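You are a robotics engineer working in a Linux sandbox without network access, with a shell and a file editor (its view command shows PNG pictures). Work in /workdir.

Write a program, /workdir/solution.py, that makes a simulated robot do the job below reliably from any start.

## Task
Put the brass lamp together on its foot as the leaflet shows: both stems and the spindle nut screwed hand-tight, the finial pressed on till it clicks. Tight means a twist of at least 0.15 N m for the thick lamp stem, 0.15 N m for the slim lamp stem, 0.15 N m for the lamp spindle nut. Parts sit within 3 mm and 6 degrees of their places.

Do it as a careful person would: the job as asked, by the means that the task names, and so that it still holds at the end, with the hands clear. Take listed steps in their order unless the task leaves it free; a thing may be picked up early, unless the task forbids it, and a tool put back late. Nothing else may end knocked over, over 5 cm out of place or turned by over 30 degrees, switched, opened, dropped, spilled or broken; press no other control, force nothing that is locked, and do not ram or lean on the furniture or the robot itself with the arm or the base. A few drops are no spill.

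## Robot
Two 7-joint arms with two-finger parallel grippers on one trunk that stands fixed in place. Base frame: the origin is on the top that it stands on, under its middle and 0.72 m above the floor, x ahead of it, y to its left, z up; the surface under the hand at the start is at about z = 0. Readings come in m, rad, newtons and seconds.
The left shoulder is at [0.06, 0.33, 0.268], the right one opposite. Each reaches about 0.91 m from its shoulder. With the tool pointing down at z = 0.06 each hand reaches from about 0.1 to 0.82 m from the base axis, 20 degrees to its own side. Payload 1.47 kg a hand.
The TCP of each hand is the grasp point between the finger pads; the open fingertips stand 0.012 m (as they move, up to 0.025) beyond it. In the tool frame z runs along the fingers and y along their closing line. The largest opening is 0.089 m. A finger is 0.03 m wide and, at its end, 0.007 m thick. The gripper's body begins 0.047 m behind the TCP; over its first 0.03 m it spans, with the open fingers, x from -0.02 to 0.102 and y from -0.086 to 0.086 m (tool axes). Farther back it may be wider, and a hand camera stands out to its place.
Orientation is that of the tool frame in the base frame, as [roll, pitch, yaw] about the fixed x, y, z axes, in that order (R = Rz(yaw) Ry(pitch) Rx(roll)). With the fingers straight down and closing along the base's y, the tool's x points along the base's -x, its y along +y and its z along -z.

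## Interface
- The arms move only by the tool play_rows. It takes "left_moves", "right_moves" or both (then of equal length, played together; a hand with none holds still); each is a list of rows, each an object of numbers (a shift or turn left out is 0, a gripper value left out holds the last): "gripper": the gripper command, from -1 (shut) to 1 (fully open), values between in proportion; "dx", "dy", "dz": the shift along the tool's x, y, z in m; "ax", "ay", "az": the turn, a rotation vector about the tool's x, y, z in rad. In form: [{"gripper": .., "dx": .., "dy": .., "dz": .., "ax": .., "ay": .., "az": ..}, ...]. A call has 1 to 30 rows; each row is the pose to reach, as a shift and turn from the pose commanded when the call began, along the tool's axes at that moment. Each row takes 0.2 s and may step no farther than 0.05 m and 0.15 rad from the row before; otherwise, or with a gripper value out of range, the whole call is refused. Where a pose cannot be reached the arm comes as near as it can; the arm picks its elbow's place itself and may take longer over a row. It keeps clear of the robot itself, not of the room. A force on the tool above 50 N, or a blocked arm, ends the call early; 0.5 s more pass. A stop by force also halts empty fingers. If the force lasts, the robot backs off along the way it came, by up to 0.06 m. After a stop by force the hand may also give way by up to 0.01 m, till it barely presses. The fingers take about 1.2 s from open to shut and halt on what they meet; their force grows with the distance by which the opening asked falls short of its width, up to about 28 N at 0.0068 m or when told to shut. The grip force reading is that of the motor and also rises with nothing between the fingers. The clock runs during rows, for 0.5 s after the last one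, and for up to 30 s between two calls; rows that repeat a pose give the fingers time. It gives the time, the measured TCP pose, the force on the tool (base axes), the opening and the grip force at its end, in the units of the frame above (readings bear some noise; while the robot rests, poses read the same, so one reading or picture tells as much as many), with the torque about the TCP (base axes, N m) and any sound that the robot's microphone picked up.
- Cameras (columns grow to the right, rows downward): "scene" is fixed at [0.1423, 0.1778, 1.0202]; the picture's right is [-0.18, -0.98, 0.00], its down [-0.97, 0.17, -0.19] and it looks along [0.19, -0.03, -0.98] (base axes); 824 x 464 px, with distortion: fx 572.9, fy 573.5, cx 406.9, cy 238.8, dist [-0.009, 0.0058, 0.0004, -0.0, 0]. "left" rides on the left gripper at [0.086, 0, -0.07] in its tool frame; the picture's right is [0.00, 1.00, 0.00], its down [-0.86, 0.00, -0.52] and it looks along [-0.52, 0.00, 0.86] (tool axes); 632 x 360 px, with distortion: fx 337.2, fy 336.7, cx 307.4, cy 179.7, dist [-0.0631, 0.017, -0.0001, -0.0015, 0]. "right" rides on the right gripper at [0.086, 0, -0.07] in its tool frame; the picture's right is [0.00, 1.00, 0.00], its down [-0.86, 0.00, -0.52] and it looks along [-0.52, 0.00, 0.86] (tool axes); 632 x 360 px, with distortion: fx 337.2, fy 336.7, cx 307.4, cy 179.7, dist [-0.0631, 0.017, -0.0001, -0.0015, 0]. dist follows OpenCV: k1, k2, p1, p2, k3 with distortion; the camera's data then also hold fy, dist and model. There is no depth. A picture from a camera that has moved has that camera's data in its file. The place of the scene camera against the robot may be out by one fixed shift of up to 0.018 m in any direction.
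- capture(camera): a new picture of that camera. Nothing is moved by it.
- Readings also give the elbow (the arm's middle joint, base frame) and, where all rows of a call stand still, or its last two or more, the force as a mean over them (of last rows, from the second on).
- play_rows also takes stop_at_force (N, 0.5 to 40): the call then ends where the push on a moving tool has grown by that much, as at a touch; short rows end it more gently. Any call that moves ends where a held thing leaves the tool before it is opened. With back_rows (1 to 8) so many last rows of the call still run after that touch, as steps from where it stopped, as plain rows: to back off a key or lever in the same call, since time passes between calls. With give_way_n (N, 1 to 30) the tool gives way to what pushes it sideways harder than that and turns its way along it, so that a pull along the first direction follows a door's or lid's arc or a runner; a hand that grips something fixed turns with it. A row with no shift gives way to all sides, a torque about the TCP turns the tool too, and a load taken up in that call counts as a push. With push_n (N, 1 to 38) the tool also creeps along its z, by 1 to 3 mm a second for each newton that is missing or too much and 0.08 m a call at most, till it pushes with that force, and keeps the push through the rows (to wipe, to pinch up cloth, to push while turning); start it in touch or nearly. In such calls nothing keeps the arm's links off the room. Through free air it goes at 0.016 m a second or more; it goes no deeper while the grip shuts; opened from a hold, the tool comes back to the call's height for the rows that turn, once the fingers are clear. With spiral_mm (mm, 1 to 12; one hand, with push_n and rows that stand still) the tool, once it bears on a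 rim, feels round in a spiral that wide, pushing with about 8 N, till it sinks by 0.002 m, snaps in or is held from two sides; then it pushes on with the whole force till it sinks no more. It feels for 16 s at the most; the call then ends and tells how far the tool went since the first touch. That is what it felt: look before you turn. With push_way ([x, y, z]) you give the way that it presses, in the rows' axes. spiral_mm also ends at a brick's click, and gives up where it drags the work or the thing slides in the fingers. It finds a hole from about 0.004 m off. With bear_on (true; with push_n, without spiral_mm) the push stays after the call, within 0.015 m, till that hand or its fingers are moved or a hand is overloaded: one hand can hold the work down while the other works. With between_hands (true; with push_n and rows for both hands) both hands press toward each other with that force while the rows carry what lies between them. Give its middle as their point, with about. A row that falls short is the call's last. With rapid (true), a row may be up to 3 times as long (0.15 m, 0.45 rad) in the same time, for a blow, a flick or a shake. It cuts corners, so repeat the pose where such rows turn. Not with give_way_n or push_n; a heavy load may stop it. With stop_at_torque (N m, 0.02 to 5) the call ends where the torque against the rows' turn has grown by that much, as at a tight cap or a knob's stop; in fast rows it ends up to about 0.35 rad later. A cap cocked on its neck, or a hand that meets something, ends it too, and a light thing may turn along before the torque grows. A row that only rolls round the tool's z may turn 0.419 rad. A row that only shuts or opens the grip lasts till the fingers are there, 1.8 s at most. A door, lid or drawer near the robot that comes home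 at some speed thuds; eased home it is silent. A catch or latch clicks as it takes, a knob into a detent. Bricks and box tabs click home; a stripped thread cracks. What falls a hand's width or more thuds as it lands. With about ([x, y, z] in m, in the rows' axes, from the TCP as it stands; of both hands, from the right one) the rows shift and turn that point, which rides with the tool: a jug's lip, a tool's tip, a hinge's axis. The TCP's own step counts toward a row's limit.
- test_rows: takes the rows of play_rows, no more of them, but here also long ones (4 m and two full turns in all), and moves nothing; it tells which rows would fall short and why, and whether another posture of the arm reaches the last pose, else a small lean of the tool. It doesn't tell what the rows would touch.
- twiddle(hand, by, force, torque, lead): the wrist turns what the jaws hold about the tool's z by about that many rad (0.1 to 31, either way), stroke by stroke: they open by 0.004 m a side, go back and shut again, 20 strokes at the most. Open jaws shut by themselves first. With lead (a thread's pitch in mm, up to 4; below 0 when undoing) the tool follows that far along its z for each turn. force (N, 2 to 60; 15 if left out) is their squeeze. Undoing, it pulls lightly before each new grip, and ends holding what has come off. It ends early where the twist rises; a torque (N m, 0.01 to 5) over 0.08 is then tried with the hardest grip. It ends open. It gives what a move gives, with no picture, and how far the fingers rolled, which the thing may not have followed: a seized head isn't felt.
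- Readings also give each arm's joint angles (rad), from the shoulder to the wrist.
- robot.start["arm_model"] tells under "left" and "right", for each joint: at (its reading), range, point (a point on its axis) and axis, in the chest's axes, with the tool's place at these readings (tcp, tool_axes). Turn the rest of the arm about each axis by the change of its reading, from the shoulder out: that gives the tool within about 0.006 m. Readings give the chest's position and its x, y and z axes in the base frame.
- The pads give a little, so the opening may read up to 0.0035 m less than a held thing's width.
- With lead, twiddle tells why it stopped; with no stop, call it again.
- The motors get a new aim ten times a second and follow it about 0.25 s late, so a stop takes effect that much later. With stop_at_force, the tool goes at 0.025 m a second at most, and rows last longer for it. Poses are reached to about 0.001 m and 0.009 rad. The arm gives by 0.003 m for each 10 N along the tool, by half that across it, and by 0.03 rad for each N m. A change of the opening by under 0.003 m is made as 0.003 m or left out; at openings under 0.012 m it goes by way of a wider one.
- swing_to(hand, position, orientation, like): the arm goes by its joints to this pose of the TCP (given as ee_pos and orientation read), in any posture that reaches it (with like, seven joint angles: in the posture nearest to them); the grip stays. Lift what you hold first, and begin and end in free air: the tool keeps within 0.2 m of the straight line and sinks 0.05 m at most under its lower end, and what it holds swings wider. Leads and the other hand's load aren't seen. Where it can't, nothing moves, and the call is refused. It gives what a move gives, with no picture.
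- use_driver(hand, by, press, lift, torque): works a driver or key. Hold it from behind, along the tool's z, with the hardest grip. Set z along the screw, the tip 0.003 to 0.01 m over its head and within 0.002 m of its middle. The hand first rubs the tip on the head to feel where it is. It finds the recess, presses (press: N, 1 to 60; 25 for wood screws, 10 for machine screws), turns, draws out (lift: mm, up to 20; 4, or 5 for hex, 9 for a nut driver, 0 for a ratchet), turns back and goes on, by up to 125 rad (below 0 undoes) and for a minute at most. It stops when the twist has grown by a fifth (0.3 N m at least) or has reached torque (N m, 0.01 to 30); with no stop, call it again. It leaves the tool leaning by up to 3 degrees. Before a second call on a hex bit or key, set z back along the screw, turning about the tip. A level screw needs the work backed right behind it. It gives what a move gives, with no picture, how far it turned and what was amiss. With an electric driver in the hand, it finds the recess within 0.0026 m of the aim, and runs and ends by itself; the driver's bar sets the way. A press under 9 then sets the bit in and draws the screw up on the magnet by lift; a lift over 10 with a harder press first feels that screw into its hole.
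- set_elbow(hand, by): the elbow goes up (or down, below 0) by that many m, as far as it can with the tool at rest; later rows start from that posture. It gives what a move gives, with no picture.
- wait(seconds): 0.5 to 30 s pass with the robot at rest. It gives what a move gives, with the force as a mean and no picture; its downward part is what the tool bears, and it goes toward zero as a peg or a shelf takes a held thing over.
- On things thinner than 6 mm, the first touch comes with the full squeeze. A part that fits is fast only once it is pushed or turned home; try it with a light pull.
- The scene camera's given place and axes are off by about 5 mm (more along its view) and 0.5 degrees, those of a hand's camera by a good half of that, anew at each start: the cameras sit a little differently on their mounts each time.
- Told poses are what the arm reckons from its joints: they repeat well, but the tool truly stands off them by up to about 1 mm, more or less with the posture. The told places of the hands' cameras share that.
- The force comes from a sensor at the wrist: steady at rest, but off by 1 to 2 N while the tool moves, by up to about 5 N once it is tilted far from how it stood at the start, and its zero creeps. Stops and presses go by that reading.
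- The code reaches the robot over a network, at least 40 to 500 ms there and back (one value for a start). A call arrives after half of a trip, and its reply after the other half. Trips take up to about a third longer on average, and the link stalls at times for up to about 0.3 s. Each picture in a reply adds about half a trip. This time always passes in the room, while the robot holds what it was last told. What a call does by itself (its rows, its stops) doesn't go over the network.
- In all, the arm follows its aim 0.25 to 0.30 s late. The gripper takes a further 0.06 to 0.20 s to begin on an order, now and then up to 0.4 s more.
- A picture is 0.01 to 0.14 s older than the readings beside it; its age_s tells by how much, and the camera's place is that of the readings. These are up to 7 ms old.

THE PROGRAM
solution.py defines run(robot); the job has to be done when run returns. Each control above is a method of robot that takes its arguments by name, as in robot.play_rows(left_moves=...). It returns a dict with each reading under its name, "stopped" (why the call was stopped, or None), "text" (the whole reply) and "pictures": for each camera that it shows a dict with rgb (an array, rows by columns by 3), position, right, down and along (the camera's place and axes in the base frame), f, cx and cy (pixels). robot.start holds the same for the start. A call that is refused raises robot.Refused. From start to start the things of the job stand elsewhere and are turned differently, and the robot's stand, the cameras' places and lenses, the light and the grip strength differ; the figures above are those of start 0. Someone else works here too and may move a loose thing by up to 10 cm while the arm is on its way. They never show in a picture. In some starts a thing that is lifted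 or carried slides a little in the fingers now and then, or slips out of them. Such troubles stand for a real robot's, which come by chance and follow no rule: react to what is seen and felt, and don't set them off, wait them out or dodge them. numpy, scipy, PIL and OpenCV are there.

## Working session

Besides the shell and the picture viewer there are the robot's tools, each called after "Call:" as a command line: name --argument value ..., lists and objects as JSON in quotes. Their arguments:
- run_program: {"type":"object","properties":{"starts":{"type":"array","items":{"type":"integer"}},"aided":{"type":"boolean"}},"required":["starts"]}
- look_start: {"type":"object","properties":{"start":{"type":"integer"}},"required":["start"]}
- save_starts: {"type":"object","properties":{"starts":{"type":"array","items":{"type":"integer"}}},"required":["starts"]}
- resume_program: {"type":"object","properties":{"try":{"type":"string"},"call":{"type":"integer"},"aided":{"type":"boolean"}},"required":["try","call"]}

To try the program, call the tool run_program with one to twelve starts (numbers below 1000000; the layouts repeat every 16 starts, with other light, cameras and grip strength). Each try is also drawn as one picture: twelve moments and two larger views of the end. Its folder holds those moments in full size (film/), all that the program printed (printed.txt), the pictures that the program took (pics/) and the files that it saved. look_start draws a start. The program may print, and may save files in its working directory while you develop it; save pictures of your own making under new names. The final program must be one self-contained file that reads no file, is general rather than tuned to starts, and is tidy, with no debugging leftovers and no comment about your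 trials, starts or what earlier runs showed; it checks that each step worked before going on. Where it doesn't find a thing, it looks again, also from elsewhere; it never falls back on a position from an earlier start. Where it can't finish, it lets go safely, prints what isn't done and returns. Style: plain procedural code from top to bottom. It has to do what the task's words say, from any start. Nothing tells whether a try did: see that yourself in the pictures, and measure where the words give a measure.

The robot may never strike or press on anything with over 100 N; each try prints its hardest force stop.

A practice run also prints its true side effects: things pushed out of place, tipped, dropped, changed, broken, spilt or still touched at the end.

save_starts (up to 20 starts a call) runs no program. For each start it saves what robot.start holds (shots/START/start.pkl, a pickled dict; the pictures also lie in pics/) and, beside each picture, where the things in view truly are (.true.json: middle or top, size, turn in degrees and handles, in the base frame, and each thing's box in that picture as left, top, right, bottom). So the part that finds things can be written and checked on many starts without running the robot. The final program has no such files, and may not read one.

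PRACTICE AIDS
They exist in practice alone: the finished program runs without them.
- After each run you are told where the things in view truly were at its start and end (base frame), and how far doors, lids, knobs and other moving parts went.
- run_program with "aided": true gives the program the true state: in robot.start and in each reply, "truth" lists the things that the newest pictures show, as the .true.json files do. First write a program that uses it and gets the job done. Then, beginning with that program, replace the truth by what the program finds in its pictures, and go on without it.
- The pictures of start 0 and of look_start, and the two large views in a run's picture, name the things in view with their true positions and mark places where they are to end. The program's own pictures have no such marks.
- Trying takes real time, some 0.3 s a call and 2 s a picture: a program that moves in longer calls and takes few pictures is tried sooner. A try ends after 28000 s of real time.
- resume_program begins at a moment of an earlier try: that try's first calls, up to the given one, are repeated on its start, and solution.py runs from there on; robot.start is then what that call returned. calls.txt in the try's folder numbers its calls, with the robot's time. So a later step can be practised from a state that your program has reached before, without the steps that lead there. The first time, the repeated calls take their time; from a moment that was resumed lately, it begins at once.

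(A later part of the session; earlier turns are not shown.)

View /workdir/runs/019_start10/film.png

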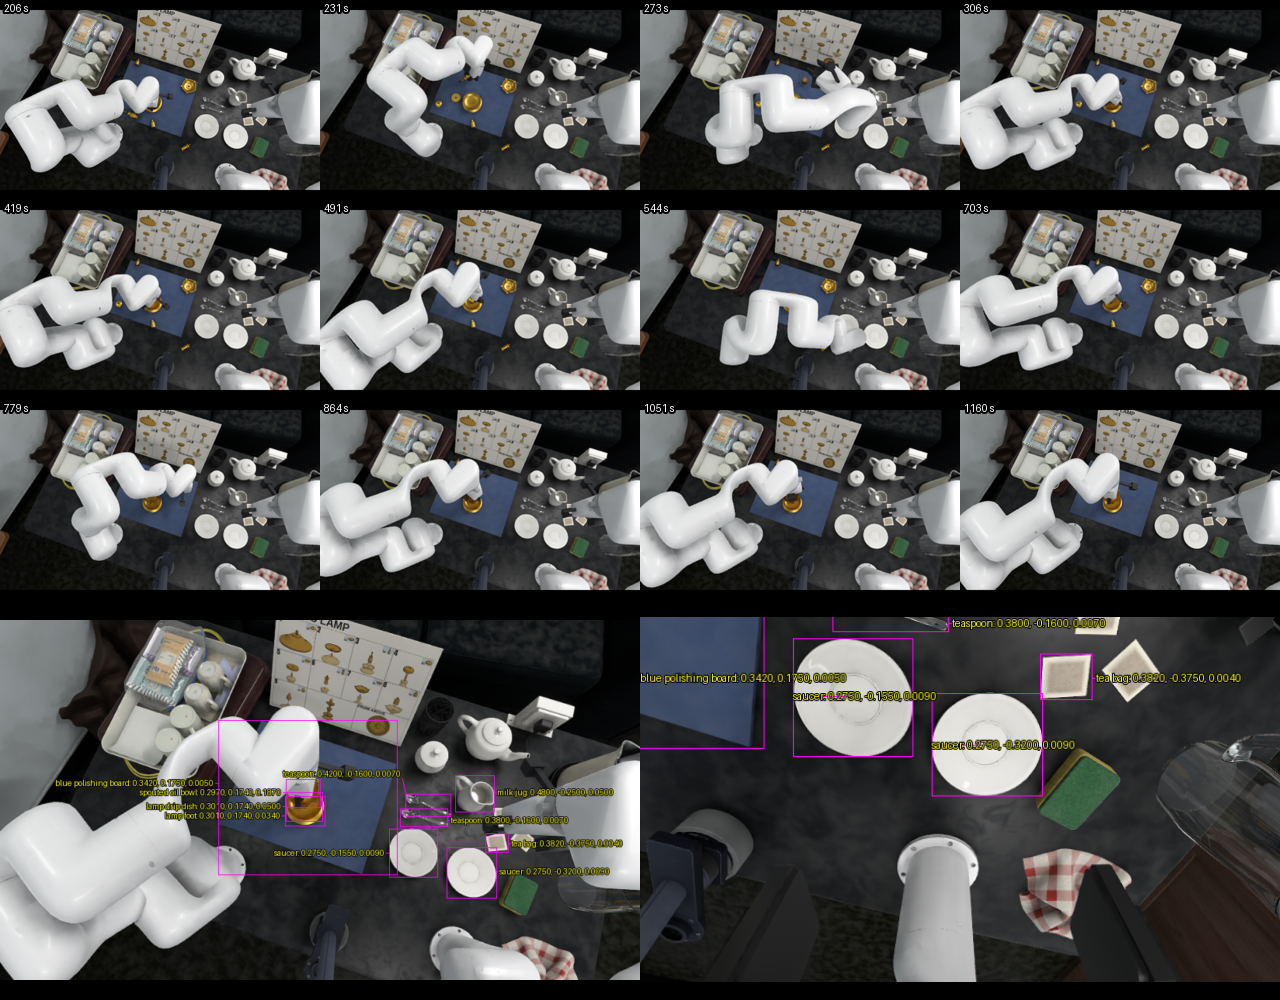

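```bash
cd /workdir; ls; wc -l src/*; cat dev/build.sh; cat dev/wrap.py; cat dev/lg.sh
```

```text
dev
log.txt
pics
runs
shots
solution.py
src
start0
   56 src/a_head.py
   72 src/b_shapes.py
  264 src/c_vision.py
  109 src/d_arm.py
  127 src/e_move.py
   73 src/f_find.py
  141 src/g_plan.py
  193 src/h_task.py
 1035 total
#!/bin/bash
# build.sh [final | SNAPSHOT.pkl "python statements"]
cd /workdir
cat src/*.py > solution.py
[ "$1" = final ] && exit
cat dev/wrap.py >> solution.py
if [ -n "$1" ]; then
python3 - "$1" "$2" >> solution.py <<'X'
import sys,textwrap
print('RESUME =',repr(open(sys.argv[1],'rb').read()))
import os; print('FIRST =',int(os.environ.get('FIRST') or sys.argv[1].split('/')[-1][1:].split('_')[0]))
print('def resumed():'); print(textwrap.indent(sys.argv[2] or "for name in list(S['loose']): put_on(name)",'    '))
X
fi
python3 -c "import ast;ast.parse(open('solution.py').read())"


# ======== dev wrapper
import pickle, time, traceback, sys
LOG = open('log.txt', 'w')
STD=('ee_pos','orientation','contact_force','wrist_torque','gripper_width','grasp_force','joint angles','elbow','time_s','chest','joints allow','mean force','truth')
KEY={'thick stem':'thick','slim stem':'slim','nut':'nut','finial':'finial','dish':'dish','bowl':'oil bowl','bead':'bead','collar':'collar','lamp':'lamp foot'}
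D = {'calls': 0, 'depth': 0, 'pics': 0, 'truth': {}}
def log(*a):
    print('  ' * D['depth'] + ' '.join(str(x) for x in a), file=LOG, flush=True)
def mm(v): return '[' + ' '.join(f'{x*1000:.1f}' for x in v) + ']'
def desc(p):
    if not p: return 'None'
    a=p['R'][:,2]; return f"{p['name']} mid {mm(middle(p))} az {np.degrees(np.arctan2(a[1],a[0])):.0f} tilt {np.degrees(np.arccos(np.clip(a[2],-1,1))):.1f}"
def tru(name):
    t=[v for k,v in D['truth'].items() if KEY[name] in k]
    return f"truth {mm(t[0]['centre'])} tilt {t[0].get('tilt')}" if t else ''
def snap(tag):
    pickle.dump(({k:v for k,v in S.items() if k not in ('robot','reply')}, {k:v for k,v in S['reply'].items() if k!='pictures'}), open(f"S{D['calls']:03d}_{tag}.pkl",'wb'))
class Spy:
    def __init__(s, robot): s.r = robot; s.start = robot.start; s.Refused = robot.Refused
    def __getattr__(s, name):
        def call(**kw):
            D['calls'] += 1
            try: r = getattr(s.r, name)(**kw)
            except s.r.Refused as e:
                log(D['calls'], name, 'REFUSED', e); raise
            for t in r.get('truth') or []: D['truth'][t['name']] = t
            h = S.get('hand', 'left')
            if name == 'capture':
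                D['pics'] += 1
                pickle.dump((r['pictures'][kw['camera']], {k:v for k,v in S['reply'].items() if k!='pictures'}, r.get('truth')), open(f"P{D['calls']:03d}.pkl",'wb'))
                log(D['calls'], 'capture', D['pics']); return r
            if name == 'test_rows': log(D['calls'], name, r['text']); return r
            extra=[l for l in r['text'].split('\n') if not any(k in l.split(':')[0] for k in STD)]
            opt={k:v for k,v in kw.items() if k not in ('left_moves','right_moves','position','orientation','like','hand','seconds')}
            rows=kw.get(h+'_moves')
            what=f"{len(rows)}x" + ','.join(f"{k}{v*(1000 if k[0]=='d' else 1):.2g}" for k,v in rows[-1].items() if abs(v)>(3e-4 if k[0]=='d' else 0.01)) if rows else name
            if name != 'wait' or extra:
                extra=[e.replace('stopped in row ','STOP ').replace(' (left hand)','').replace('the force on the tool changed by as much as was asked','force').split('; the commanded')[0] for e in extra]
                log(D['calls'], f"t{r['time_s']:.0f}", what, *[f'{k}={v}' for k,v in opt.items()], mm(r[h+'_ee_pos']), 'F', *r[h+'_contact_force'], 'Tz', r[h+'_wrist_torque'][2], f"w{r[h+'_gripper_width']*1000:.1f}/{r[h+'_grasp_force']}", *(['q', np.round(r[h+'_joint angles'],1).tolist()] if name=='swing_to' else []), *extra)
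            return r
        return call
def traced(name, show=lambda r, *a: r, keep=False):
    inner = globals()[name]
    def outer(*a, **k):
        if keep: snap(name)
        if keep is not None: log('>', name, *[x for x in a if isinstance(x, str)])
        D['depth'] += keep is not None
        try: r = inner(*a, **k)
        finally: D['depth'] -= keep is not None
        log('<', name, show(r, *a))
        return r
    globals()[name] = outer
def gdesc(g, part=None, *a):
    if not g: return None
    p,R=g['pose']
    return f"{g['aim']} merit {g['merit']:.1f} w {g['width']*1e3:.0f} lean {np.degrees(np.arccos(min(1,-R[2,2]))):.0f} roll {np.degrees(np.arcsin(R[2,1])):.0f}" + (f" pitch {np.degrees(np.arccos(np.clip(-R[:,2]@part['R'][:,2],-1,1))):.0f} of {desc(part)}" if isinstance(part, dict) else '')
def hdesc(h): return f"base {mm(h['p'])} axis {np.round(h['R'][:,2],3)}"
traced('put_on', keep=True); traced('take', gdesc, True); traced('set_down', keep=True); traced('seat', keep=True); traced('screw_on', keep=True); traced('press_on', keep=True)
traced('plan_grip', gdesc, None)
traced('measure_camera', lambda r: f"mount {mm(S['mount'])} board {mm(S['board']['p'])} {mm(S['board']['half'])}")
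traced('survey', lambda r, *a: ''.join(f"\n      {desc(p)} {tru(n)}" for n, p in S['parts'].items()), True)
traced('held_as_seen', lambda r, *a: hdesc(S['held']) + ' -> ' + hdesc(r), None)
_like = likeness
def likeness(part, views):
    r = _like(part, views)
    who = sys._getframe(1).f_code.co_name
    if who in ('take', 'seat', 'held_as_seen', 'survey', 'check_lamp'): log('  like', who, f'{r:.2f}', desc(part), tru(part['name']))
    if who in ('take', 'seat', 'held_as_seen', 'check_lamp'): pickle.dump((part, [{k: x for k, x in v.items() if k not in ('rays', 'blue')} for v in views], S['mount'], S['loose']), open(f"L{D['calls']:03d}_{who}.pkl", 'wb'))
    return r
_go = go
def go(*a):
    r = _go(*a)
    if not r: log('go FAILED'); snap('gofail'); pickle.dump(a, open(f"G{D['calls']:03d}.pkl", 'wb'))
    return r
_run = run
def run(robot):
    t = time.process_time()
    try:
        if RESUME:
            D['calls'] = FIRST; S.update(pickle.loads(RESUME)[0]); S.update(robot=Spy(robot), reply=robot.start)
            SHAPE['lamp'] = make_shape(['foot'] + [n for n in ORDER if n not in S['loose']])
            ask('wait', seconds=0.5)
            resumed()
        else:
            _run(Spy(robot))
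    except Exception:
        print(traceback.format_exc()[-1200:]); log(traceback.format_exc())
    print(f"loose {S['loose']} calls {D['calls']} pics {D['pics']} t {S['reply']['time_s']:.0f} cpu {time.process_time()-t:.0f}")
RESUME = None
#!/bin/bash
# lg.sh RUN [from-regex] [to-regex] : compact log
sed -n "/${2:-.}/,/${3:-NEVERMATCH}/p" /workdir/runs/$1/log.txt | grep -v -E "capture [0-9]+$|swing_to.*\]$" | sed -E 's/stop_at_force=/sf/; s/^ +//; s/ Tz -?0\.0[0-9]?//' | cut -c1-${W:-190}
```

```bash
cd /workdir; cat src/a_head.py src/b_shapes.py src/c_vision.py
```

```text
"""Puts the brass lamp together on its foot, in the order of the leaflet.

The hand nearer to the blue board does the work, and its camera finds the parts by their outlines. A part that
lies on its side, or that the hand can't take from above, is first stood on a free spot of the board.

A part is a dict with its name, the middle of its underside (p) and its axes (R, with z toward its top).
A pose of the tool is a pair p, R. Lengths are in m unless a name says mm.
"""
import itertools

import cv2
import numpy as np
from scipy.spatial.transform import Rotation

ORDER = ['dish', 'thick stem', 'bead', 'collar', 'slim stem', 'bowl', 'nut', 'finial']
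SCREWED = ['thick stem', 'slim stem', 'nut']
FLAT_PARTS = ['bead', 'collar']

# Outlines of the turned parts, as (height, radius) from the underside up.
OUTLINE_MM = {
    'foot': [(0, 56), (4, 56), (9.5, 42), (17.5, 35.5), (28, 18), (30, 15), (34, 15), (34, 3.8), (49, 3.8)],
    'dish': [(0, 25), (5, 41), (13, 49.7), (14, 49.7)],
    'thick stem': [(0, 13.1), (4.7, 13.1), (8, 10.5), (13.7, 10.5), (20.8, 15.8), (32.5, 15.8), (46.6, 10.5),
                   (52, 10.5), (53.2, 13.1), (57.3, 13.1), (57.3, 3.6), (96, 3.6)],
    'bead': [(0, 12.3), (2, 16.3), (6.3, 19.8), (13.7, 19.8), (18, 16.3), (20, 12.3)],
    'collar': [(0, 25.8), (10, 25.8)],
    'slim stem': [(0, 12.6), (3.7, 12.6), (7.7, 9), (34, 9), (38.5, 12.6), (42.2, 12.6), (42.2, 3.5), (57, 3.5)],
    'bowl': [(0, 18), (6, 32), (17, 40.1), (18, 40.1)],
    'nut': [(0, 12.1), (27, 12.1), (27.6, 8.2), (31, 8.2), (31, 3.9), (40, 3.9)],
    'finial': [(0, 11.4), (3.8, 11.4), (6.8, 12.6), (18.7, 12.6), (36, 2.2), (44, 0.8)],
}
SPOUT_GROWTH, SPOUT_ANGLE = 0.18, 0.125
# The height on each part at which the next one sits.
SHOULDER_MM = {'foot': 34, 'dish': 6, 'thick stem': 57.3, 'bead': 20, 'collar': 10, 'slim stem': 42.2, 'bowl': 6,
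               'nut': 31, 'finial': 44}
# Where a part is gripped: its width there, the opening to come with, the heights between which the pads bear,
# and the height of the fingertips in a grip from above.
GRIP_MM = {
    'dish': (27, 33, 3, 6, 3),
    'thick stem': (31.6, 46, 21, 32.5, 26.5),
    'bead': (38.5, 52, 6.3, 13.7, 3),
    'collar': (50, 64, 2, 9, 2),
    'slim stem': (25.2, 39, 38.5, 42.2, 2),
    'bowl': (80, 89, 16, 18, 5),
    'nut': (24.2, 38, 9, 23, 9),
    'finial': (25.2, 39, 8, 18.7, 3),
}
BOWL_SIDE = 1
BOARD_TOP = 0.009
WIDEST = 0.089
UP = np.array([0.0, 0.0, 1.0])
DOWN = np.diag([-1.0, 1.0, -1.0])
CELL, RIM = 0.0005, 0.06

# The robot, its last reply, the hand at work and what is known of the scene.
S = {}


# ---------------------------------------------------------------- shapes

def turn(vector):
    return Rotation.from_rotvec(vector).as_matrix()


def about(axis, degrees):
    return turn(np.multiply.outer(np.radians(degrees), np.eye(3)['xyz'.index(axis)]))


def make_shape(names):
    """Measures of a stack of turned parts, and the signed distance to it on a grid of height and radius."""
    bases = np.cumsum([0] + [SHOULDER_MM[name] for name in names])
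    outlines = [np.add(OUTLINE_MM[name], (base, 0)) / 1000 for name, base in zip(names, bases)]
    height, radius = np.vstack(outlines).max(0)
    grid = np.stack(np.meshgrid(np.arange(-RIM, height + RIM, CELL), np.arange(0, radius + RIM, CELL)), -1)
    fields = []
    for outline in outlines:
        corners = np.vstack([outline[0] * (1, 0), outline, outline[-1] * (1, 0)])
        field = np.full(grid.shape[:2], np.inf)
        for a, b in zip(corners, corners[1:]):
            share = np.clip((grid - a) @ (b - a) / ((b - a) @ (b - a)), 0, 1)
            field = np.minimum(field, np.linalg.norm(grid - a - share[..., None] * (b - a), axis=-1))
        fields.append(np.where(grid[..., 1] < np.interp(grid[..., 0], *outline.T, left=0, right=0), -field, field))
    return {'field': np.float32(np.min(fields, 0)), 'height': height, 'radius': radius, 'shoulder': bases[-1] / 1000,
            'outline': np.vstack([outline[outline[:, 1] > 0.004] for outline in outlines[:-1]] + outlines[-1:]),
            'stud': max([outline[-1, 0] for outline in outlines if outline[-1, 1] < 0.004], default=0),
            'waist': outlines[0][outlines[0][:, 1] == radius, 0].mean(), 'size': np.hypot(height / 2, 1.2 * radius)}


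SHAPE = {name: make_shape([name]) for name in ORDER}


def middle(part):
    return part['p'] + part['R'][:, 2] * SHAPE[part['name']]['height'] / 2


def distance(part, points):
    """Signed distance from a part to points (rows by columns by 3)."""
    x, y, z = np.moveaxis(((points - part['p']) @ part['R']).astype(np.float32), -1, 0)
    radius = np.sqrt(x * x + y * y)
    if part['name'] == 'bowl':
        off_spout = (np.arctan2(y, x) + np.pi / 5) % (2 * np.pi / 5) - np.pi / 5
        radius = radius / (1 + SPOUT_GROWTH * np.exp(-(off_spout / SPOUT_ANGLE) ** 2))
    shape = SHAPE[part['name']]
    near = cv2.remap(shape['field'], (z + RIM) / CELL, radius / CELL, cv2.INTER_LINEAR, borderMode=cv2.BORDER_REPLICATE)
    half = float(shape['height']) / 2
    return np.maximum(near, np.maximum(radius - float(shape['radius']), np.abs(z - half) - half))


def ray_gaps(part, eye, rays):
    """By how much each ray from the eye misses a part (below 0 where it hits)."""
    if not len(rays):
        return np.zeros(0)
    size = SHAPE[part['name']]['size']
    depth = rays @ (middle(part) - eye)
    for span, count in ((size, 41), (size / 20, 13)):
        depths = depth[:, None] + np.linspace(-span, span, count)
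        gaps = distance(part, eye + depths[..., None] * rays[:, None])
        depth = depths[np.arange(len(rays)), gaps.argmin(1)]
    return gaps.min(1)


def upright(part):
    return part['R'][2, 2] > 0.9999


def fingertip(width):
    """How far the fingertips stand beyond the TCP at this opening."""
    return np.sqrt(0.055 ** 2 - (width / 2 - 0.008) ** 2) - 0.0299


# ---------------------------------------------------------------- seeing

def pixel_rays(picture, pixels):
    lens = np.array([[picture['f'], 0, picture['cx']], [0, picture['fy'], picture['cy']], [0, 0, 1]])
    flat = cv2.undistortPoints(np.float64(pixels).reshape(-1, 1, 2), lens, np.array(picture['dist']))[:, 0]
    rays = np.column_stack([flat, np.ones(len(flat))])
    return rays / np.linalg.norm(rays, axis=1, keepdims=True)


def camera_pose(view, mount=None):
    """Where the camera stood, with the measured error of its mount taken out."""
    mount = S['mount'] if mount is None else mount
    axes = np.array([view['right'], view['down'], view['along']]).T
    return view['position'] + axes @ mount[:3], axes @ turn(mount[3:] / 0.3)


def project(view, points):
    eye, axes = camera_pose(view)
    local = (points - eye) @ axes
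    x, y = np.moveaxis(np.clip(local[..., :2] / np.maximum(local[..., 2:], 1e-3), -3, 3), -1, 0)
    k1, k2, p1, p2, _ = view['dist']
    r2 = x * x + y * y
    scale = 1 + k1 * r2 + k2 * r2 * r2 + 2 * p1 * y + 2 * p2 * x
    return np.stack([view['cx'] + view['f'] * (x * scale + p2 * r2),
                     view['cy'] + view['fy'] * (y * scale + p1 * r2)], -1).astype(np.float32)


def outlines_of(mask):
    return list(cv2.findContours(np.uint8(mask), cv2.RETR_EXTERNAL, cv2.CHAIN_APPROX_NONE)[0])


def study(picture, pose=None, width=None):
    """A picture with its brass and its blue marked, what the fingers leave free, and rays along the brass's edges."""
    view = dict(picture)
    red, green, blue = np.moveaxis(cv2.GaussianBlur(np.float32(picture['rgb']), (0, 0), 0.7), -1, 0)
    rows, columns = red.shape
    view['blue'] = (blue > 1.3 * red + 5) & (blue > 1.1 * green)
    view['rays'] = pixel_rays(picture, np.stack(np.meshgrid(np.arange(columns), np.arange(rows)), -1))
    free = np.pad(np.ones((rows - 8, columns - 8), np.uint8), 4)
    for side in (-1, 1) if pose else ():
        tip = fingertip(width) + 0.002
        box = np.array([(x, side * (width / 2 + y), z) for x in (-0.017, 0.017)
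                        for y, z in ((-0.002, tip), (0.009, tip), (-0.002, -0.03), (0.022, -0.03))])
        cv2.fillConvexPoly(free, cv2.convexHull(np.int32(project(view, pose[0] + box @ pose[1].T))), 0)
    view['free'] = free > 0

    yellow = (red + green - 2 * blue) / (red + green + 2 * blue + 40)
    # Brass that mirrors the board looks grey, so against the board all that isn't blue and joins brass counts as brass.
    patches = [patch for patch in outlines_of(cv2.erode(np.uint8(view['blue']), np.ones((7, 7)))) if len(patch) > 200]
    board = np.zeros((rows, columns), np.uint8)
    if patches:
        cv2.fillConvexPoly(board, cv2.convexHull(np.vstack(patches)), 1)
    labels = cv2.connectedComponents(np.uint8(yellow > np.where(board, -0.05, 0.19)))[1]
    contours = outlines_of(np.bincount(labels.ravel(), yellow.ravel() > 0.19)[labels] > 20)
    brass = cv2.drawContours(np.zeros((rows, columns), np.uint8), contours, -1, 1, -1)
    x, y = np.vstack([np.zeros((1, 1, 2), int)] + contours)[:, 0].T
    slope = np.stack(np.gradient(cv2.GaussianBlur(np.float32(brass), (0, 0), 1.5))[::-1], -1)[y, x]
    outward = -slope / (np.linalg.norm(slope, axis=1, keepdims=True) + 1e-9)
    steps = np.arange(-3, 3.1, 0.5)
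    across = np.float32(np.column_stack([x, y])[:, None] + steps[:, None] * outward[:, None])
    fall = np.maximum(-np.diff(cv2.remap(yellow, across, None, cv2.INTER_LINEAR), axis=1), 0) ** 3 + 1e-12
    edge = np.column_stack([x, y]) + outward * (fall @ (steps[1:] - 0.25) / fall.sum(1))[:, None]
    view['edge'] = pixel_rays(picture, edge)[view['free'][y, x]]
    view['brass'] = brass > 0
    return view


def toward(part, view, rays, margin):
    """Which of the view's rays pass near a part."""
    eye, axes = camera_pose(view)
    way = (middle(part) - eye) @ axes
    return rays @ way > np.sqrt(max(way @ way - (SHAPE[part['name']]['size'] + margin) ** 2, 0))


def edge_rays(part, view, margin):
    rays = view['edge'][toward(part, view, view['edge'], margin)]
    return rays[::len(rays) // 200 + 1]


def adjust(gaps, slack, gates):
    """The change, each entry about within its slack, that closes the gaps; gaps over the gate count less and less."""
    change = np.zeros(len(slack))
    prior = np.diag((0.002 / np.array(slack)) ** 2)
    for gate in gates:
        now = gaps(change)
        slopes = np.column_stack([gaps(change + 2e-4 * unit) - gaps(change - 2e-4 * unit)
                                  for unit in np.eye(len(slack))]) / 4e-4
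        weighted = slopes.T / (1 + (now / gate) ** 2) ** 2
        change -= np.linalg.solve(weighted @ slopes + prior, weighted @ now + prior @ change)
    return change


def moved(part, change):
    """A part shifted by change[:3] and turned about its middle by change[3:], given as arcs of 0.03 m radius."""
    rotation = turn(change[3:] / 0.03)
    return dict(part, p=middle(part) + change[:3] + rotation @ (part['p'] - middle(part)), R=rotation @ part['R'])


def rest_gap(part):
    """How far the part is from resting on the table or the board."""
    axis = part['R'][:, 2]
    down = axis * axis[2] - UP
    return floor_gaps(part['p'] + SHAPE[part['name']]['outline'] @ [axis, down / (np.linalg.norm(down) + 1e-6)]).min()


def fit(part, views, ways, slack=0.01, resting=False):
    """Moves a part along the given ways (rows of shift and turn) till its outline lies on the edges in the views."""
    sights = []
    for view in views:
        eye, axes = camera_pose(view)
        sights.append((eye, edge_rays(part, view, 0.012) @ axes.T))

    def gaps(change):
        trial = moved(part, change @ ways)
        rest = np.full(200, rest_gap(trial) / 2) if resting else []
        return np.concatenate([rest] + [ray_gaps(trial, *sight) for sight in sights])

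    gates = [0.008, 0.006, 0.004, 0.003, 0.002, 0.002, 0.0015, 0.001, 0.001]
    return moved(part, adjust(gaps, np.broadcast_to(slack, len(ways)), gates) @ ways)


def likeness(part, views):
    """From 0 to 1: how far the part's picture is brass, times how closely the edges about it follow its outline."""
    filled, followed = [], []
    for view in views:
        eye, axes = camera_pose(view)
        near = np.flatnonzero(toward(part, view, view['rays'], 0) & view['free'].ravel())
        near = near[::len(near) // 1000 + 1]
        filled += list(view['brass'].ravel()[near[ray_gaps(part, eye, view['rays'][near] @ axes.T) < 0]])
        gaps = ray_gaps(part, eye, edge_rays(part, view, 0.005) @ axes.T)
        blur = 0.0005 + np.linalg.norm(middle(part) - eye) / view['f']
        followed += list(np.exp(-(gaps[gaps < 0.005] / blur) ** 2))
    return np.sum(filled) / (len(filled) + 3) * np.sum(followed) / (len(followed) + 3)


def chart(views, key, height):
    """From above, in cells of 2 mm: the share of the views that show this colour there."""
    cells = np.stack(np.meshgrid(np.arange(-0.05, 0.75, 0.002), np.arange(-0.5, 0.8, 0.002), [height]), -1)[:, :, 0]
    total = count = 0
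    for view in views:
        pixels = project(view, cells)
        count = count + cv2.remap(np.float32(view['free']), pixels, None, cv2.INTER_LINEAR)
        total = total + cv2.remap(np.float32(view['free'] & view[key]), pixels, None, cv2.INTER_LINEAR)
    return cells, np.float32(total / np.maximum(count, 1))


def find_board(views):
    cells, blue = chart(views, 'blue', BOARD_TOP)
    blue = cv2.morphologyEx(np.uint8(blue > 0.5), cv2.MORPH_OPEN, np.ones((5, 5)))
    contours = outlines_of(blue)
    if not contours:
        return None
    x, y = max(contours, key=cv2.contourArea)[:, 0].T
    centre, size, angle = cv2.minAreaRect(np.float32(cells[y, x, :2]))
    quarters = round(angle / 90)
    return {'p': np.array([*centre, 0]), 'R': about('z', angle - 90 * quarters),
            'half': np.roll(size, quarters) / 2 + 0.001}


def over_board(points):
    """How far inside the board's edge the points lie, seen from above."""
    board = S['board']
    return (board['half'] - np.abs((points - board['p']) @ board['R'])[..., :2]).min(-1)


def resting_turns(name):
    standing = about('z', np.arange(0, 72, 8) if name == 'bowl' else np.zeros(1))
    if name in ('lamp', 'dish', 'bowl', 'collar'):
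        return standing
    return np.concatenate([standing, about('z', np.arange(0, 360, 15)) @ about('y', 90)])


def guesses(name, cells, brass):
    """The few resting poses of a part whose shadows best match the chart of brass."""
    shape = SHAPE[name]
    patch = np.stack(np.meshgrid(*[np.arange(-0.08, 0.081, 0.002)] * 2, [0]), -1)[:, :, 0]
    found = []
    for R in resting_turns(name):
        offset = -R[:, 2] * shape['waist']
        gap = distance({'name': name, 'p': offset, 'R': R}, patch)
        inside, rim = gap < 0.0005, (gap > 0.003) & (gap < 0.009)
        match = cv2.filter2D(brass, -1, np.float32(inside / inside.sum() - 0.8 * rim / rim.sum()))
        for _ in range(2):
            row, column = np.unravel_index(match.argmax(), match.shape)
            p = cells[row, column] + offset
            p[2] = (BOARD_TOP if over_board(cells[row, column]) > 0 else 0) + (1 - R[2, 2]) * shape['radius']
            found.append((match.max(), {'name': name, 'p': p, 'R': R}))
            cv2.circle(match, (int(column), int(row)), 15, -1, -1)
    best = []
    for match, part in sorted(found, key=lambda item: -item[0]):
        if match > max(0.3, 0.6 * max(found, key=lambda item: item[0])[0]) and all(np.linalg.norm(middle(part) - middle(other)) > 0.03
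                               or part['R'][:, 2] @ other['R'][:, 2] < 0.5 for other in best):
            best.append(part)
    return best[:8]


def stood(part, floor):
    """The part set exactly upright at this height."""
    return dict(part, p=np.array([*middle(part)[:2], floor]),
                R=about('z', np.degrees(np.arctan2(part['R'][1, 0], part['R'][0, 0]))))


FREE, FLAT = np.eye(6), np.eye(6)[[0, 1, 5]]


def locate(guess, views):
    """Fits a part to the views. One that stands about upright, clear of the board's edge, stands exactly so."""
    part = fit(guess, views, FREE, [0.02, 0.02, 0.01, 0.02, 0.02, 0.02], resting=True)
    if part['name'] in FLAT_PARTS and part['R'][2, 2] < 0:
        part = dict(part, p=2 * middle(part) - part['p'], R=part['R'] @ DOWN)
    inside = over_board(middle(part))
    floor = BOARD_TOP if inside > 0 else 0
    if part['R'][2, 2] > 0.9 and abs(part['p'][2] - floor) < 0.012:
        level = fit(stood(part, floor), views, FLAT)
        if likeness(level, views) > likeness(part, views) * (0.6 if abs(inside) > 0.01 else 0.9):
            return level
    return part


def without(view, parts):
    """The view with the pictures of these parts blanked out."""
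    eye, axes = camera_pose(view)
    free, edge = np.uint8(view['free']), view['edge']
    circle = about('z', np.arange(0, 360, 12))[:, :, 0]
    for part in parts:
        rings = [height * UP + (radius + 0.002) * circle for height, radius in SHAPE[part['name']]['outline']]
        pixels = np.int32(project(view, part['p'] + np.array(rings) @ part['R'].T))
        for pair in zip(pixels, pixels[1:]) if (middle(part) - eye) @ axes[:, 2] > 0.03 else ():
            cv2.fillConvexPoly(free, cv2.convexHull(np.vstack(pair)), 0)
        edge = edge[ray_gaps(part, eye, edge @ axes.T) > 0.002]
    return dict(view, free=free > 0, edge=edge)


def find_parts(names, views, spot=None):
    """Tries the named parts on the brass in the views (about one spot, if given), the best likeness first."""
    cells, brass = chart(views, 'brass', 0.02)
    if spot is not None:
        brass[np.linalg.norm((cells - spot)[..., :2], axis=-1) > 0.06] = 0
    brass[over_board(cells) < -0.2] = 0
    fits = [locate(guess, views) for name in names for guess in guesses(name, cells, brass)]
    found = {}
    for score, part in sorted(((likeness(part, views), part) for part in fits), key=lambda item: -item[0]):
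        apart = all(distance(other, middle(part)[None, None]) > 0.002 for other in found.values())
        if score > 0.5 and apart and part['name'] not in found:
            found[part['name']] = part
    return found


def calibrate(views, parts):
    """Measures the error of the hand camera's mount from views of upright parts from several sides."""
    mount = S['mount']
    parts = [stood(part, BOARD_TOP) for part in parts]
    sights = [(k, view, edge_rays(part, view, 0.008)) for k, part in enumerate(parts) for view in views]

    def gaps(change):
        trials = [moved(part, shift @ FLAT[:2]) for part, shift in zip(parts, change[6:].reshape(-1, 2))]
        poses = [camera_pose(view, mount + change[:6]) for _, view, _ in sights]
        return np.concatenate([ray_gaps(trials[k], eye, rays @ axes.T)
                               for (k, _, rays), (eye, axes) in zip(sights, poses)])

    gates = [0.006, 0.004, 0.002, 0.001, 0.001, 0.0007]
    S['mount'] = mount + adjust(gaps, [0.003] * 6 + [0.01] * 2 * len(parts), gates)[:6]
```

```bash
cd /workdir; cat src/d_arm.py src/e_move.py src/f_find.py
```

```text
# ---------------------------------------------------------------- the arms and the room they have

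def arm_frames(hand, postures):
    """Joint points, joint axes and tool poses for postures (n by 7)."""
    model = S['model'][hand]
    R, p = np.tile(np.eye(3), (len(postures), 1, 1)), np.tile(S['chest'], (len(postures), 1))
    points, axes = [], []
    for point, axis, angle in zip(np.array(model['point']), np.array(model['axis']), (postures - model['at']).T):
        points.append(R @ point + p)
        axes.append(R @ axis)
        R = R @ turn(np.outer(angle, axis))
        p = points[-1] - R @ point
    return np.stack(points, 1), np.stack(axes, 1), R @ model['tcp'] + p, R @ np.transpose(model['tool_axes'])


def shoulder(hand):
    return S['chest'] + S['model'][hand]['point'][0]


def solve_arm(hand, p, R, seed=None):
    """Postures with the elbow up for tool poses, and which of them truly reach theirs, well inside the joints' ranges."""
    low, high = np.array(S['model'][hand]['range']).T + np.outer([1, -1], [0.3, 0.3, 0.3, 0.07, 0.4, 0.5, 0.25])
    if seed is None:
        way = p - 0.25 * R[:, :, 2] - shoulder(hand)
        postures = np.tile([0, 0.2, 0, 1.9, 0, 1.3, 0], (len(p), 1))
        postures[:, 0] = S['model'][hand]['axis'][0][2] * np.arctan2(way[:, 1], way[:, 0])
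        _, axes, _, now = arm_frames(hand, postures)
        across = np.einsum('nij,ni->nj', now, R[:, :, 1])
        postures[:, 6] = np.arctan2(-across[:, 0], across[:, 1]) * np.sum(axes[:, 6] * now[:, :, 2], 1)
    else:
        postures = seed * [1, 1, 0, 1, 1, 1, 1]
    for _ in range(40 if seed is None else 20):
        points, axes, tcp, now = arm_frames(hand, postures)
        miss = np.hstack([p - tcp, 0.3 * Rotation.from_matrix(R @ now.transpose(0, 2, 1)).as_rotvec()])
        slopes = np.concatenate([np.cross(axes, tcp[:, None] - points), 0.3 * axes], 2)
        slopes[:, 2] = 0
        step = (slopes @ np.linalg.solve(slopes.transpose(0, 2, 1) @ slopes + 2e-4 * np.eye(6), miss[..., None]))[..., 0]
        postures += step / np.maximum(1, np.abs(step).max(1, keepdims=True) / 0.3)
        postures[:, 6] = (postures[:, 6] + np.pi) % (2 * np.pi) - np.pi
        postures[:, :6] = np.clip(postures[:, :6], low[:6], high[:6])
    return postures, (np.linalg.norm(miss, axis=1) < 0.0005) & (np.abs(postures[:, 6]) < high[6])


def hand_balls(*widths):
    """Balls (x, y, z, radius) in the tool's frame that cover the gripper, its camera and its fingers at these openings."""
    balls = [(0, -0.03, -0.072, 0.025), (0, 0, -0.072, 0.025), (0, 0.03, -0.072, 0.025), (0, -0.012, -0.11, 0.043),
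             (0, 0.012, -0.11, 0.043), (0, 0, -0.16, 0.055), (0, 0, -0.2, 0.06), (0, 0, -0.25, 0.07),
             (0.084, -0.01, -0.078, 0.028), (0.084, 0.01, -0.078, 0.028), (0.065, 0, -0.12, 0.035)]
    for width, side in itertools.product(widths, (-1, 1)):
        finger = [(x, y, back, 0) for x in np.linspace(-0.015, 0.015, 5)
                  for y, back in ((0, 0), (0.007, 0), (0, 0.01), (0.013, 0.01), (0, 0.023), (0.013, 0.023))]
        finger += [(0, 0.012, 0.042, 0.017), (0, 0.025, 0.062, 0.018)]
        balls += [(x, side * (width / 2 + y), fingertip(width) - back, radius) for x, y, back, radius in finger]
    return np.array(balls)


def held_balls(held):
    """Points on a part, given in the tool's frame, as balls."""
    rings = [(radius * np.cos(angle), radius * np.sin(angle), height)
             for height, radius in OUTLINE_MM[held['name']] + [(0, 0), (0, 12)]
             for angle in np.linspace(0, 2 * np.pi, int(radius / 2) + 1)]
    return np.column_stack([held['p'] + np.array(rings) / 1000 @ held['R'].T, np.zeros(len(rings))])


def floor_gaps(points):
    """How far the points are from the table and the board."""
    return np.minimum(points[..., 2], np.maximum(points[..., 2] - BOARD_TOP, -over_board(points)))


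def robot_gaps(points):
    """How far the points are from the room that the robot keeps round the arm's column and its camera mast."""
    off_column = np.linalg.norm((points - shoulder(S['hand']))[..., :2], axis=-1)
    around_shoulder = np.linalg.norm(points - shoulder(S['hand']), axis=-1) - 0.13
    return np.minimum.reduce([off_column - 0.08, around_shoulder, np.linalg.norm(points[..., :2], axis=-1) - 0.08])


def room_gaps(points, parts):
    """How far the points are from the parts, and from the room left to the leaflet and the tea things round the board."""
    x, y, z = np.moveaxis((points - S['board']['p']) @ S['board']['R'], -1, 0)
    far, left, right = S['board']['half'][0] - x, S['board']['half'][1] - y, S['board']['half'][1] + y
    zones = [(0.81 * (far + 0.053) + 0.59 * z, z - 0.28),
             (left + 0.03, z - 0.085, far - 0.3), (left + 0.075, z - 0.175, far - 0.38),
             (right + 0.045, z - 0.025, far - 0.32), (right + 0.035, z - 0.105, far - 0.09),
             (right + 0.14, z - 0.2, far - 0.11)]
    return np.minimum.reduce([np.maximum.reduce(zone) for zone in zones] + [distance(part, points) for part in parts])


def placed(balls, p, R):
    return p[:, None] + balls[:, :3] @ R.transpose(0, 2, 1)


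def clearance(p, R, balls, parts):
    """For tool poses, the least gap from the balls to the floor and the robot, and that to all else."""
    points = placed(balls, p, R)
    return ((np.minimum(floor_gaps(points), robot_gaps(points)) - balls[:, 3]).min(1),
            (room_gaps(points, parts) - balls[:, 3]).min(1))


def arm_clearance(postures, parts):
    """The least gap from the wrist and the forearm to the things in the room."""
    joints = arm_frames(S['hand'], postures)[0]
    points = joints[:, 4:5] + np.array([0, 0.25, 0.5, 0.75])[:, None] * (joints[:, 3:4] - joints[:, 4:5])
    return (np.minimum(floor_gaps(points), room_gaps(points, parts)) - [0.065, 0.085, 0.1, 0.1]).min(1)


def other_parts(name=None):
    return [part for part in S['parts'].values() if part['name'] != name]


# ---------------------------------------------------------------- moving

def ask(control, **arguments):
    S['reply'] = getattr(S['robot'], control)(**arguments)
    return S['reply']


def reading(name):
    return np.array(S['reply'][f"{S['hand']}_{name}"])


def tool():
    return reading('ee_pos'), Rotation.from_euler('xyz', reading('orientation')).as_matrix()


def play(rows, **options):
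    """Plays rows; true if they ran to their end."""
    reply = ask('play_rows', **{S['hand'] + '_moves': rows}, **options)
    return not reply['stopped'] and 'out of reach' not in reply['text']


def rows_to(p, R, step):
    here, axes = tool()
    way = np.concatenate([(p - here) @ axes, Rotation.from_matrix(axes.T @ R).as_rotvec()])
    count = int(np.clip(max(np.linalg.norm(way[:3]) / step, np.linalg.norm(way[3:]) / 0.06) + 0.99, 1, 30))
    return [dict(zip(('dx', 'dy', 'dz', 'ax', 'ay', 'az'), (way * (k + 1) / count).tolist())) for k in range(count)]


def move(p, R, step=0.015, **options):
    return play(rows_to(p, R, step), **options)


def shift(way, step=0.015, **options):
    p, R = tool()
    return move(p + way, R, step, **options)


def set_grip(width):
    play([{'gripper': float(np.clip(2 * width / WIDEST - 1, -1, 1))}])


def swing(hand, posture):
    _, _, p, R = arm_frames(hand, posture[None])
    try:
        return not ask('swing_to', hand=hand, position=p[0].tolist(), like=posture.tolist(),
                       orientation=Rotation.from_matrix(R[0]).as_euler('xyz').tolist())['stopped']
    except S['robot'].Refused:
        return False


def go(goal):
    """Swings the arm to a posture by the quickest way that keeps it, and what it holds, clear. True if it got there."""
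    hand = S['hand']
    balls = hand_balls(reading('gripper_width'))
    if S['held']:
        balls = np.vstack([balls, held_balls(S['held'])])
    ends = np.array([reading('joint angles'), goal])
    _, _, p, R = arm_frames(hand, ends)
    rises = np.repeat([0.05, 0.11, 0.18, 0.27], 2)[:, None] * UP
    raised = solve_arm(hand, np.tile(p, (4, 1)) + rises, np.tile(R, (4, 1, 1)), np.tile(ends, (4, 1)))[0]
    high = [[turned, -0.35, 0, 1.9, 0, 1.35, ends[:, 6].mean()] for turned in np.linspace(*ends[:, 0], 3)]
    stops = np.vstack([ends, raised, high])
    known = {}

    def is_free(leg):
        if leg not in known:
            postures = np.linspace(stops[leg[0]], stops[leg[1]], 40)
            _, _, p, R = arm_frames(hand, postures)
            gaps = np.min([*clearance(p, R, balls, other_parts()), arm_clearance(postures, other_parts())], 0)
            along = np.cumsum(np.linalg.norm(np.diff(p, axis=0, prepend=p[:1]), axis=1))
            wanted = np.full(len(gaps), 0.018)
            if leg[0] == 0:
                wanted = np.minimum(wanted, gaps[0] - 0.002 + 0.1 * along)
            if leg[1] == 1:
                wanted = np.minimum(wanted, gaps[-1] - 0.002 + 0.1 * (along[-1] - along))
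            known[leg] = np.all(gaps > wanted)
        return known[leg]

    routes = [(0, *via, 1) for count in range(4) for via in itertools.permutations(range(2, len(stops)), count)]
    for route in sorted(routes, key=lambda route: np.sum(1.5 + np.abs(np.diff(stops[list(route)], axis=0)).max(1))):
        if all(is_free(leg) for leg in zip(route, route[1:])):
            return all(swing(hand, stops[k]) for k in route[1:])
    return False


def reachable(p, R, parts, back=None):
    """Postures for tool poses (or for those poses shifted by back), and which of them the arm can safely take."""
    postures, good = solve_arm(S['hand'], p, R)
    good &= arm_clearance(postures, parts) > 0
    if back is not None:
        near = postures
        postures, also = solve_arm(S['hand'], p + back, R, near)
        good &= also & (np.abs(postures - near).max(1) < 0.7)
    return postures, good


def effort(postures):
    return np.abs(postures - reading('joint angles')).max(1)


def picture():
    ask('wait', seconds=0.5)
    return study(S['robot'].capture(camera=S['hand'])['pictures'][S['hand']], tool(), reading('gripper_width'))


def look_at(target, reach, earlier=(), heading=None):
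    """A view of the target from about this far, from another side than the earlier views; None if there is none."""
    yaw, lean, far = np.reshape(np.meshgrid(np.arange(0, 360, 20), [0, 15, 30, 45, 60], [1, 1.2, 1.5]), (3, -1))
    R = about('z', yaw) @ about('y', lean) @ DOWN
    sight = R @ [-0.517, 0, 0.856]
    eye = target - reach * far[:, None] * sight
    p = eye - R @ [0.086, 0, -0.07]
    postures, good = reachable(p, R, other_parts())
    good &= np.min(clearance(p, R, hand_balls(WIDEST), other_parts()), 0) > 0.02
    cost = 0.2 * effort(postures) + 4 * far + np.abs(lean - 20) / 60
    line = np.linspace(target - 0.08 * sight, eye, 12, axis=1)
    cost += 5 * (np.minimum(robot_gaps(line) + 0.02, room_gaps(line, other_parts())).min(1) < 0.02)
    for view in earlier:
        cost += 20 * np.maximum(sight @ view['along'] - 0.85, 0)
    if heading is not None:
        cost += 2 - 2 * np.cos(np.radians(yaw - heading))
    for k in [k for k in np.argsort(cost) if good[k]][:6]:
        if go(postures[k]):
            return picture()
    return None


# ---------------------------------------------------------------- finding the parts

def overview(spread):
    """Views from above of the board and what is about it."""
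    board = S['board']
    views = []
    for corner, heading in (((1, 1), 200), ((1, -1), 160), ((-1, -1), 110), ((-1, 1), 250)):
        offset = spread * np.array([*corner, 0]) * (0.7, 1, 0) - (0.02, 0, 0)
        views.append(look_at(board['p'] + board['R'] @ offset, 0.42, heading=heading))
    return [view for view in views if view]


def measure_camera():
    """Finds the board and the foot, and measures the camera's error on the foot. Gives the views of the board."""
    for spread in (0.1, 0.17, 0.05):
        views = overview(spread)
        S['board'] = find_board(views) or S['board']
        found = find_parts(['lamp', 'dish', 'bowl'], views)
        if 'lamp' in found:
            break
    else:
        raise RuntimeError('the foot was not found')
    S['parts'] = {'lamp': stood(found['lamp'], BOARD_TOP)}
    foot = S['parts']['lamp']['p']
    outward = np.degrees(np.arctan2(*(foot - shoulder(S['hand']))[1::-1]))
    postures, good = solve_arm(S['hand'], foot + np.outer([0.125, 0.19, 0.125, 0.19], UP),
                               about('z', outward + np.array([315, 225, 135, 45])) @ DOWN)
    close = [picture() for posture in postures[good] if go(posture)]
    calibrate(views + close, [part for part in found.values() if over_board(part['p']) > 0.02])
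    S['board'] = find_board(views) or S['board']
    return views


def survey(views):
    """Finds the lamp and the loose parts in these views; a small part in a new place is told from the rest from near by."""
    before = S['parts']
    lamp = locate(before['lamp'], views)
    if not upright(lamp) or likeness(lamp, views) < 0.5:
        lamp = find_parts(['lamp'], views).get('lamp')
    if not lamp or not upright(lamp):
        raise RuntimeError('the lamp was not seen standing')
    views = [without(view, [lamp]) for view in views]
    kept = {name: before[name] for name in S['loose'] if name in before and likeness(before[name], views) > 0.55}
    views = [without(view, kept.values()) for view in views]
    rough = find_parts([name for name in S['loose'] if name not in kept], views)
    S['parts'] = {'lamp': lamp, **kept, **rough}
    sure = {'lamp': lamp, **kept, **{name: rough[name] for name in ('dish', 'bowl', 'collar') if name in rough}}
    unsure = [part for name, part in rough.items() if name not in sure]
    for part in sorted(unsure, key=lambda part: np.arctan2(*(middle(part) - lamp['p'])[:2])):
        close = []
        for _ in range(2):
            close += filter(None, [look_at(middle(part), 0.19, close)])
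        close = [without(view, sure.values()) for view in close]
        found = find_parts([name for name in S['loose'] if name not in sure], close, middle(part)) if close else {}
        for name, fitted in found.items():
            if np.linalg.norm(middle(fitted) - middle(part)) < 0.025:
                sure[name] = fitted
                break
    S['parts'] = sure


def look_for(name):
    """The part as last seen; if it isn't known, the board and its surroundings are searched for it."""
    for spread in (0.1, 0.18, 0.04, 0.27):
        if name in S['parts']:
            break
        set_grip(WIDEST)
        survey(overview(spread))
    if name not in S['parts']:
        raise RuntimeError(f'the {name} was not found')
    return S['parts'][name]
```

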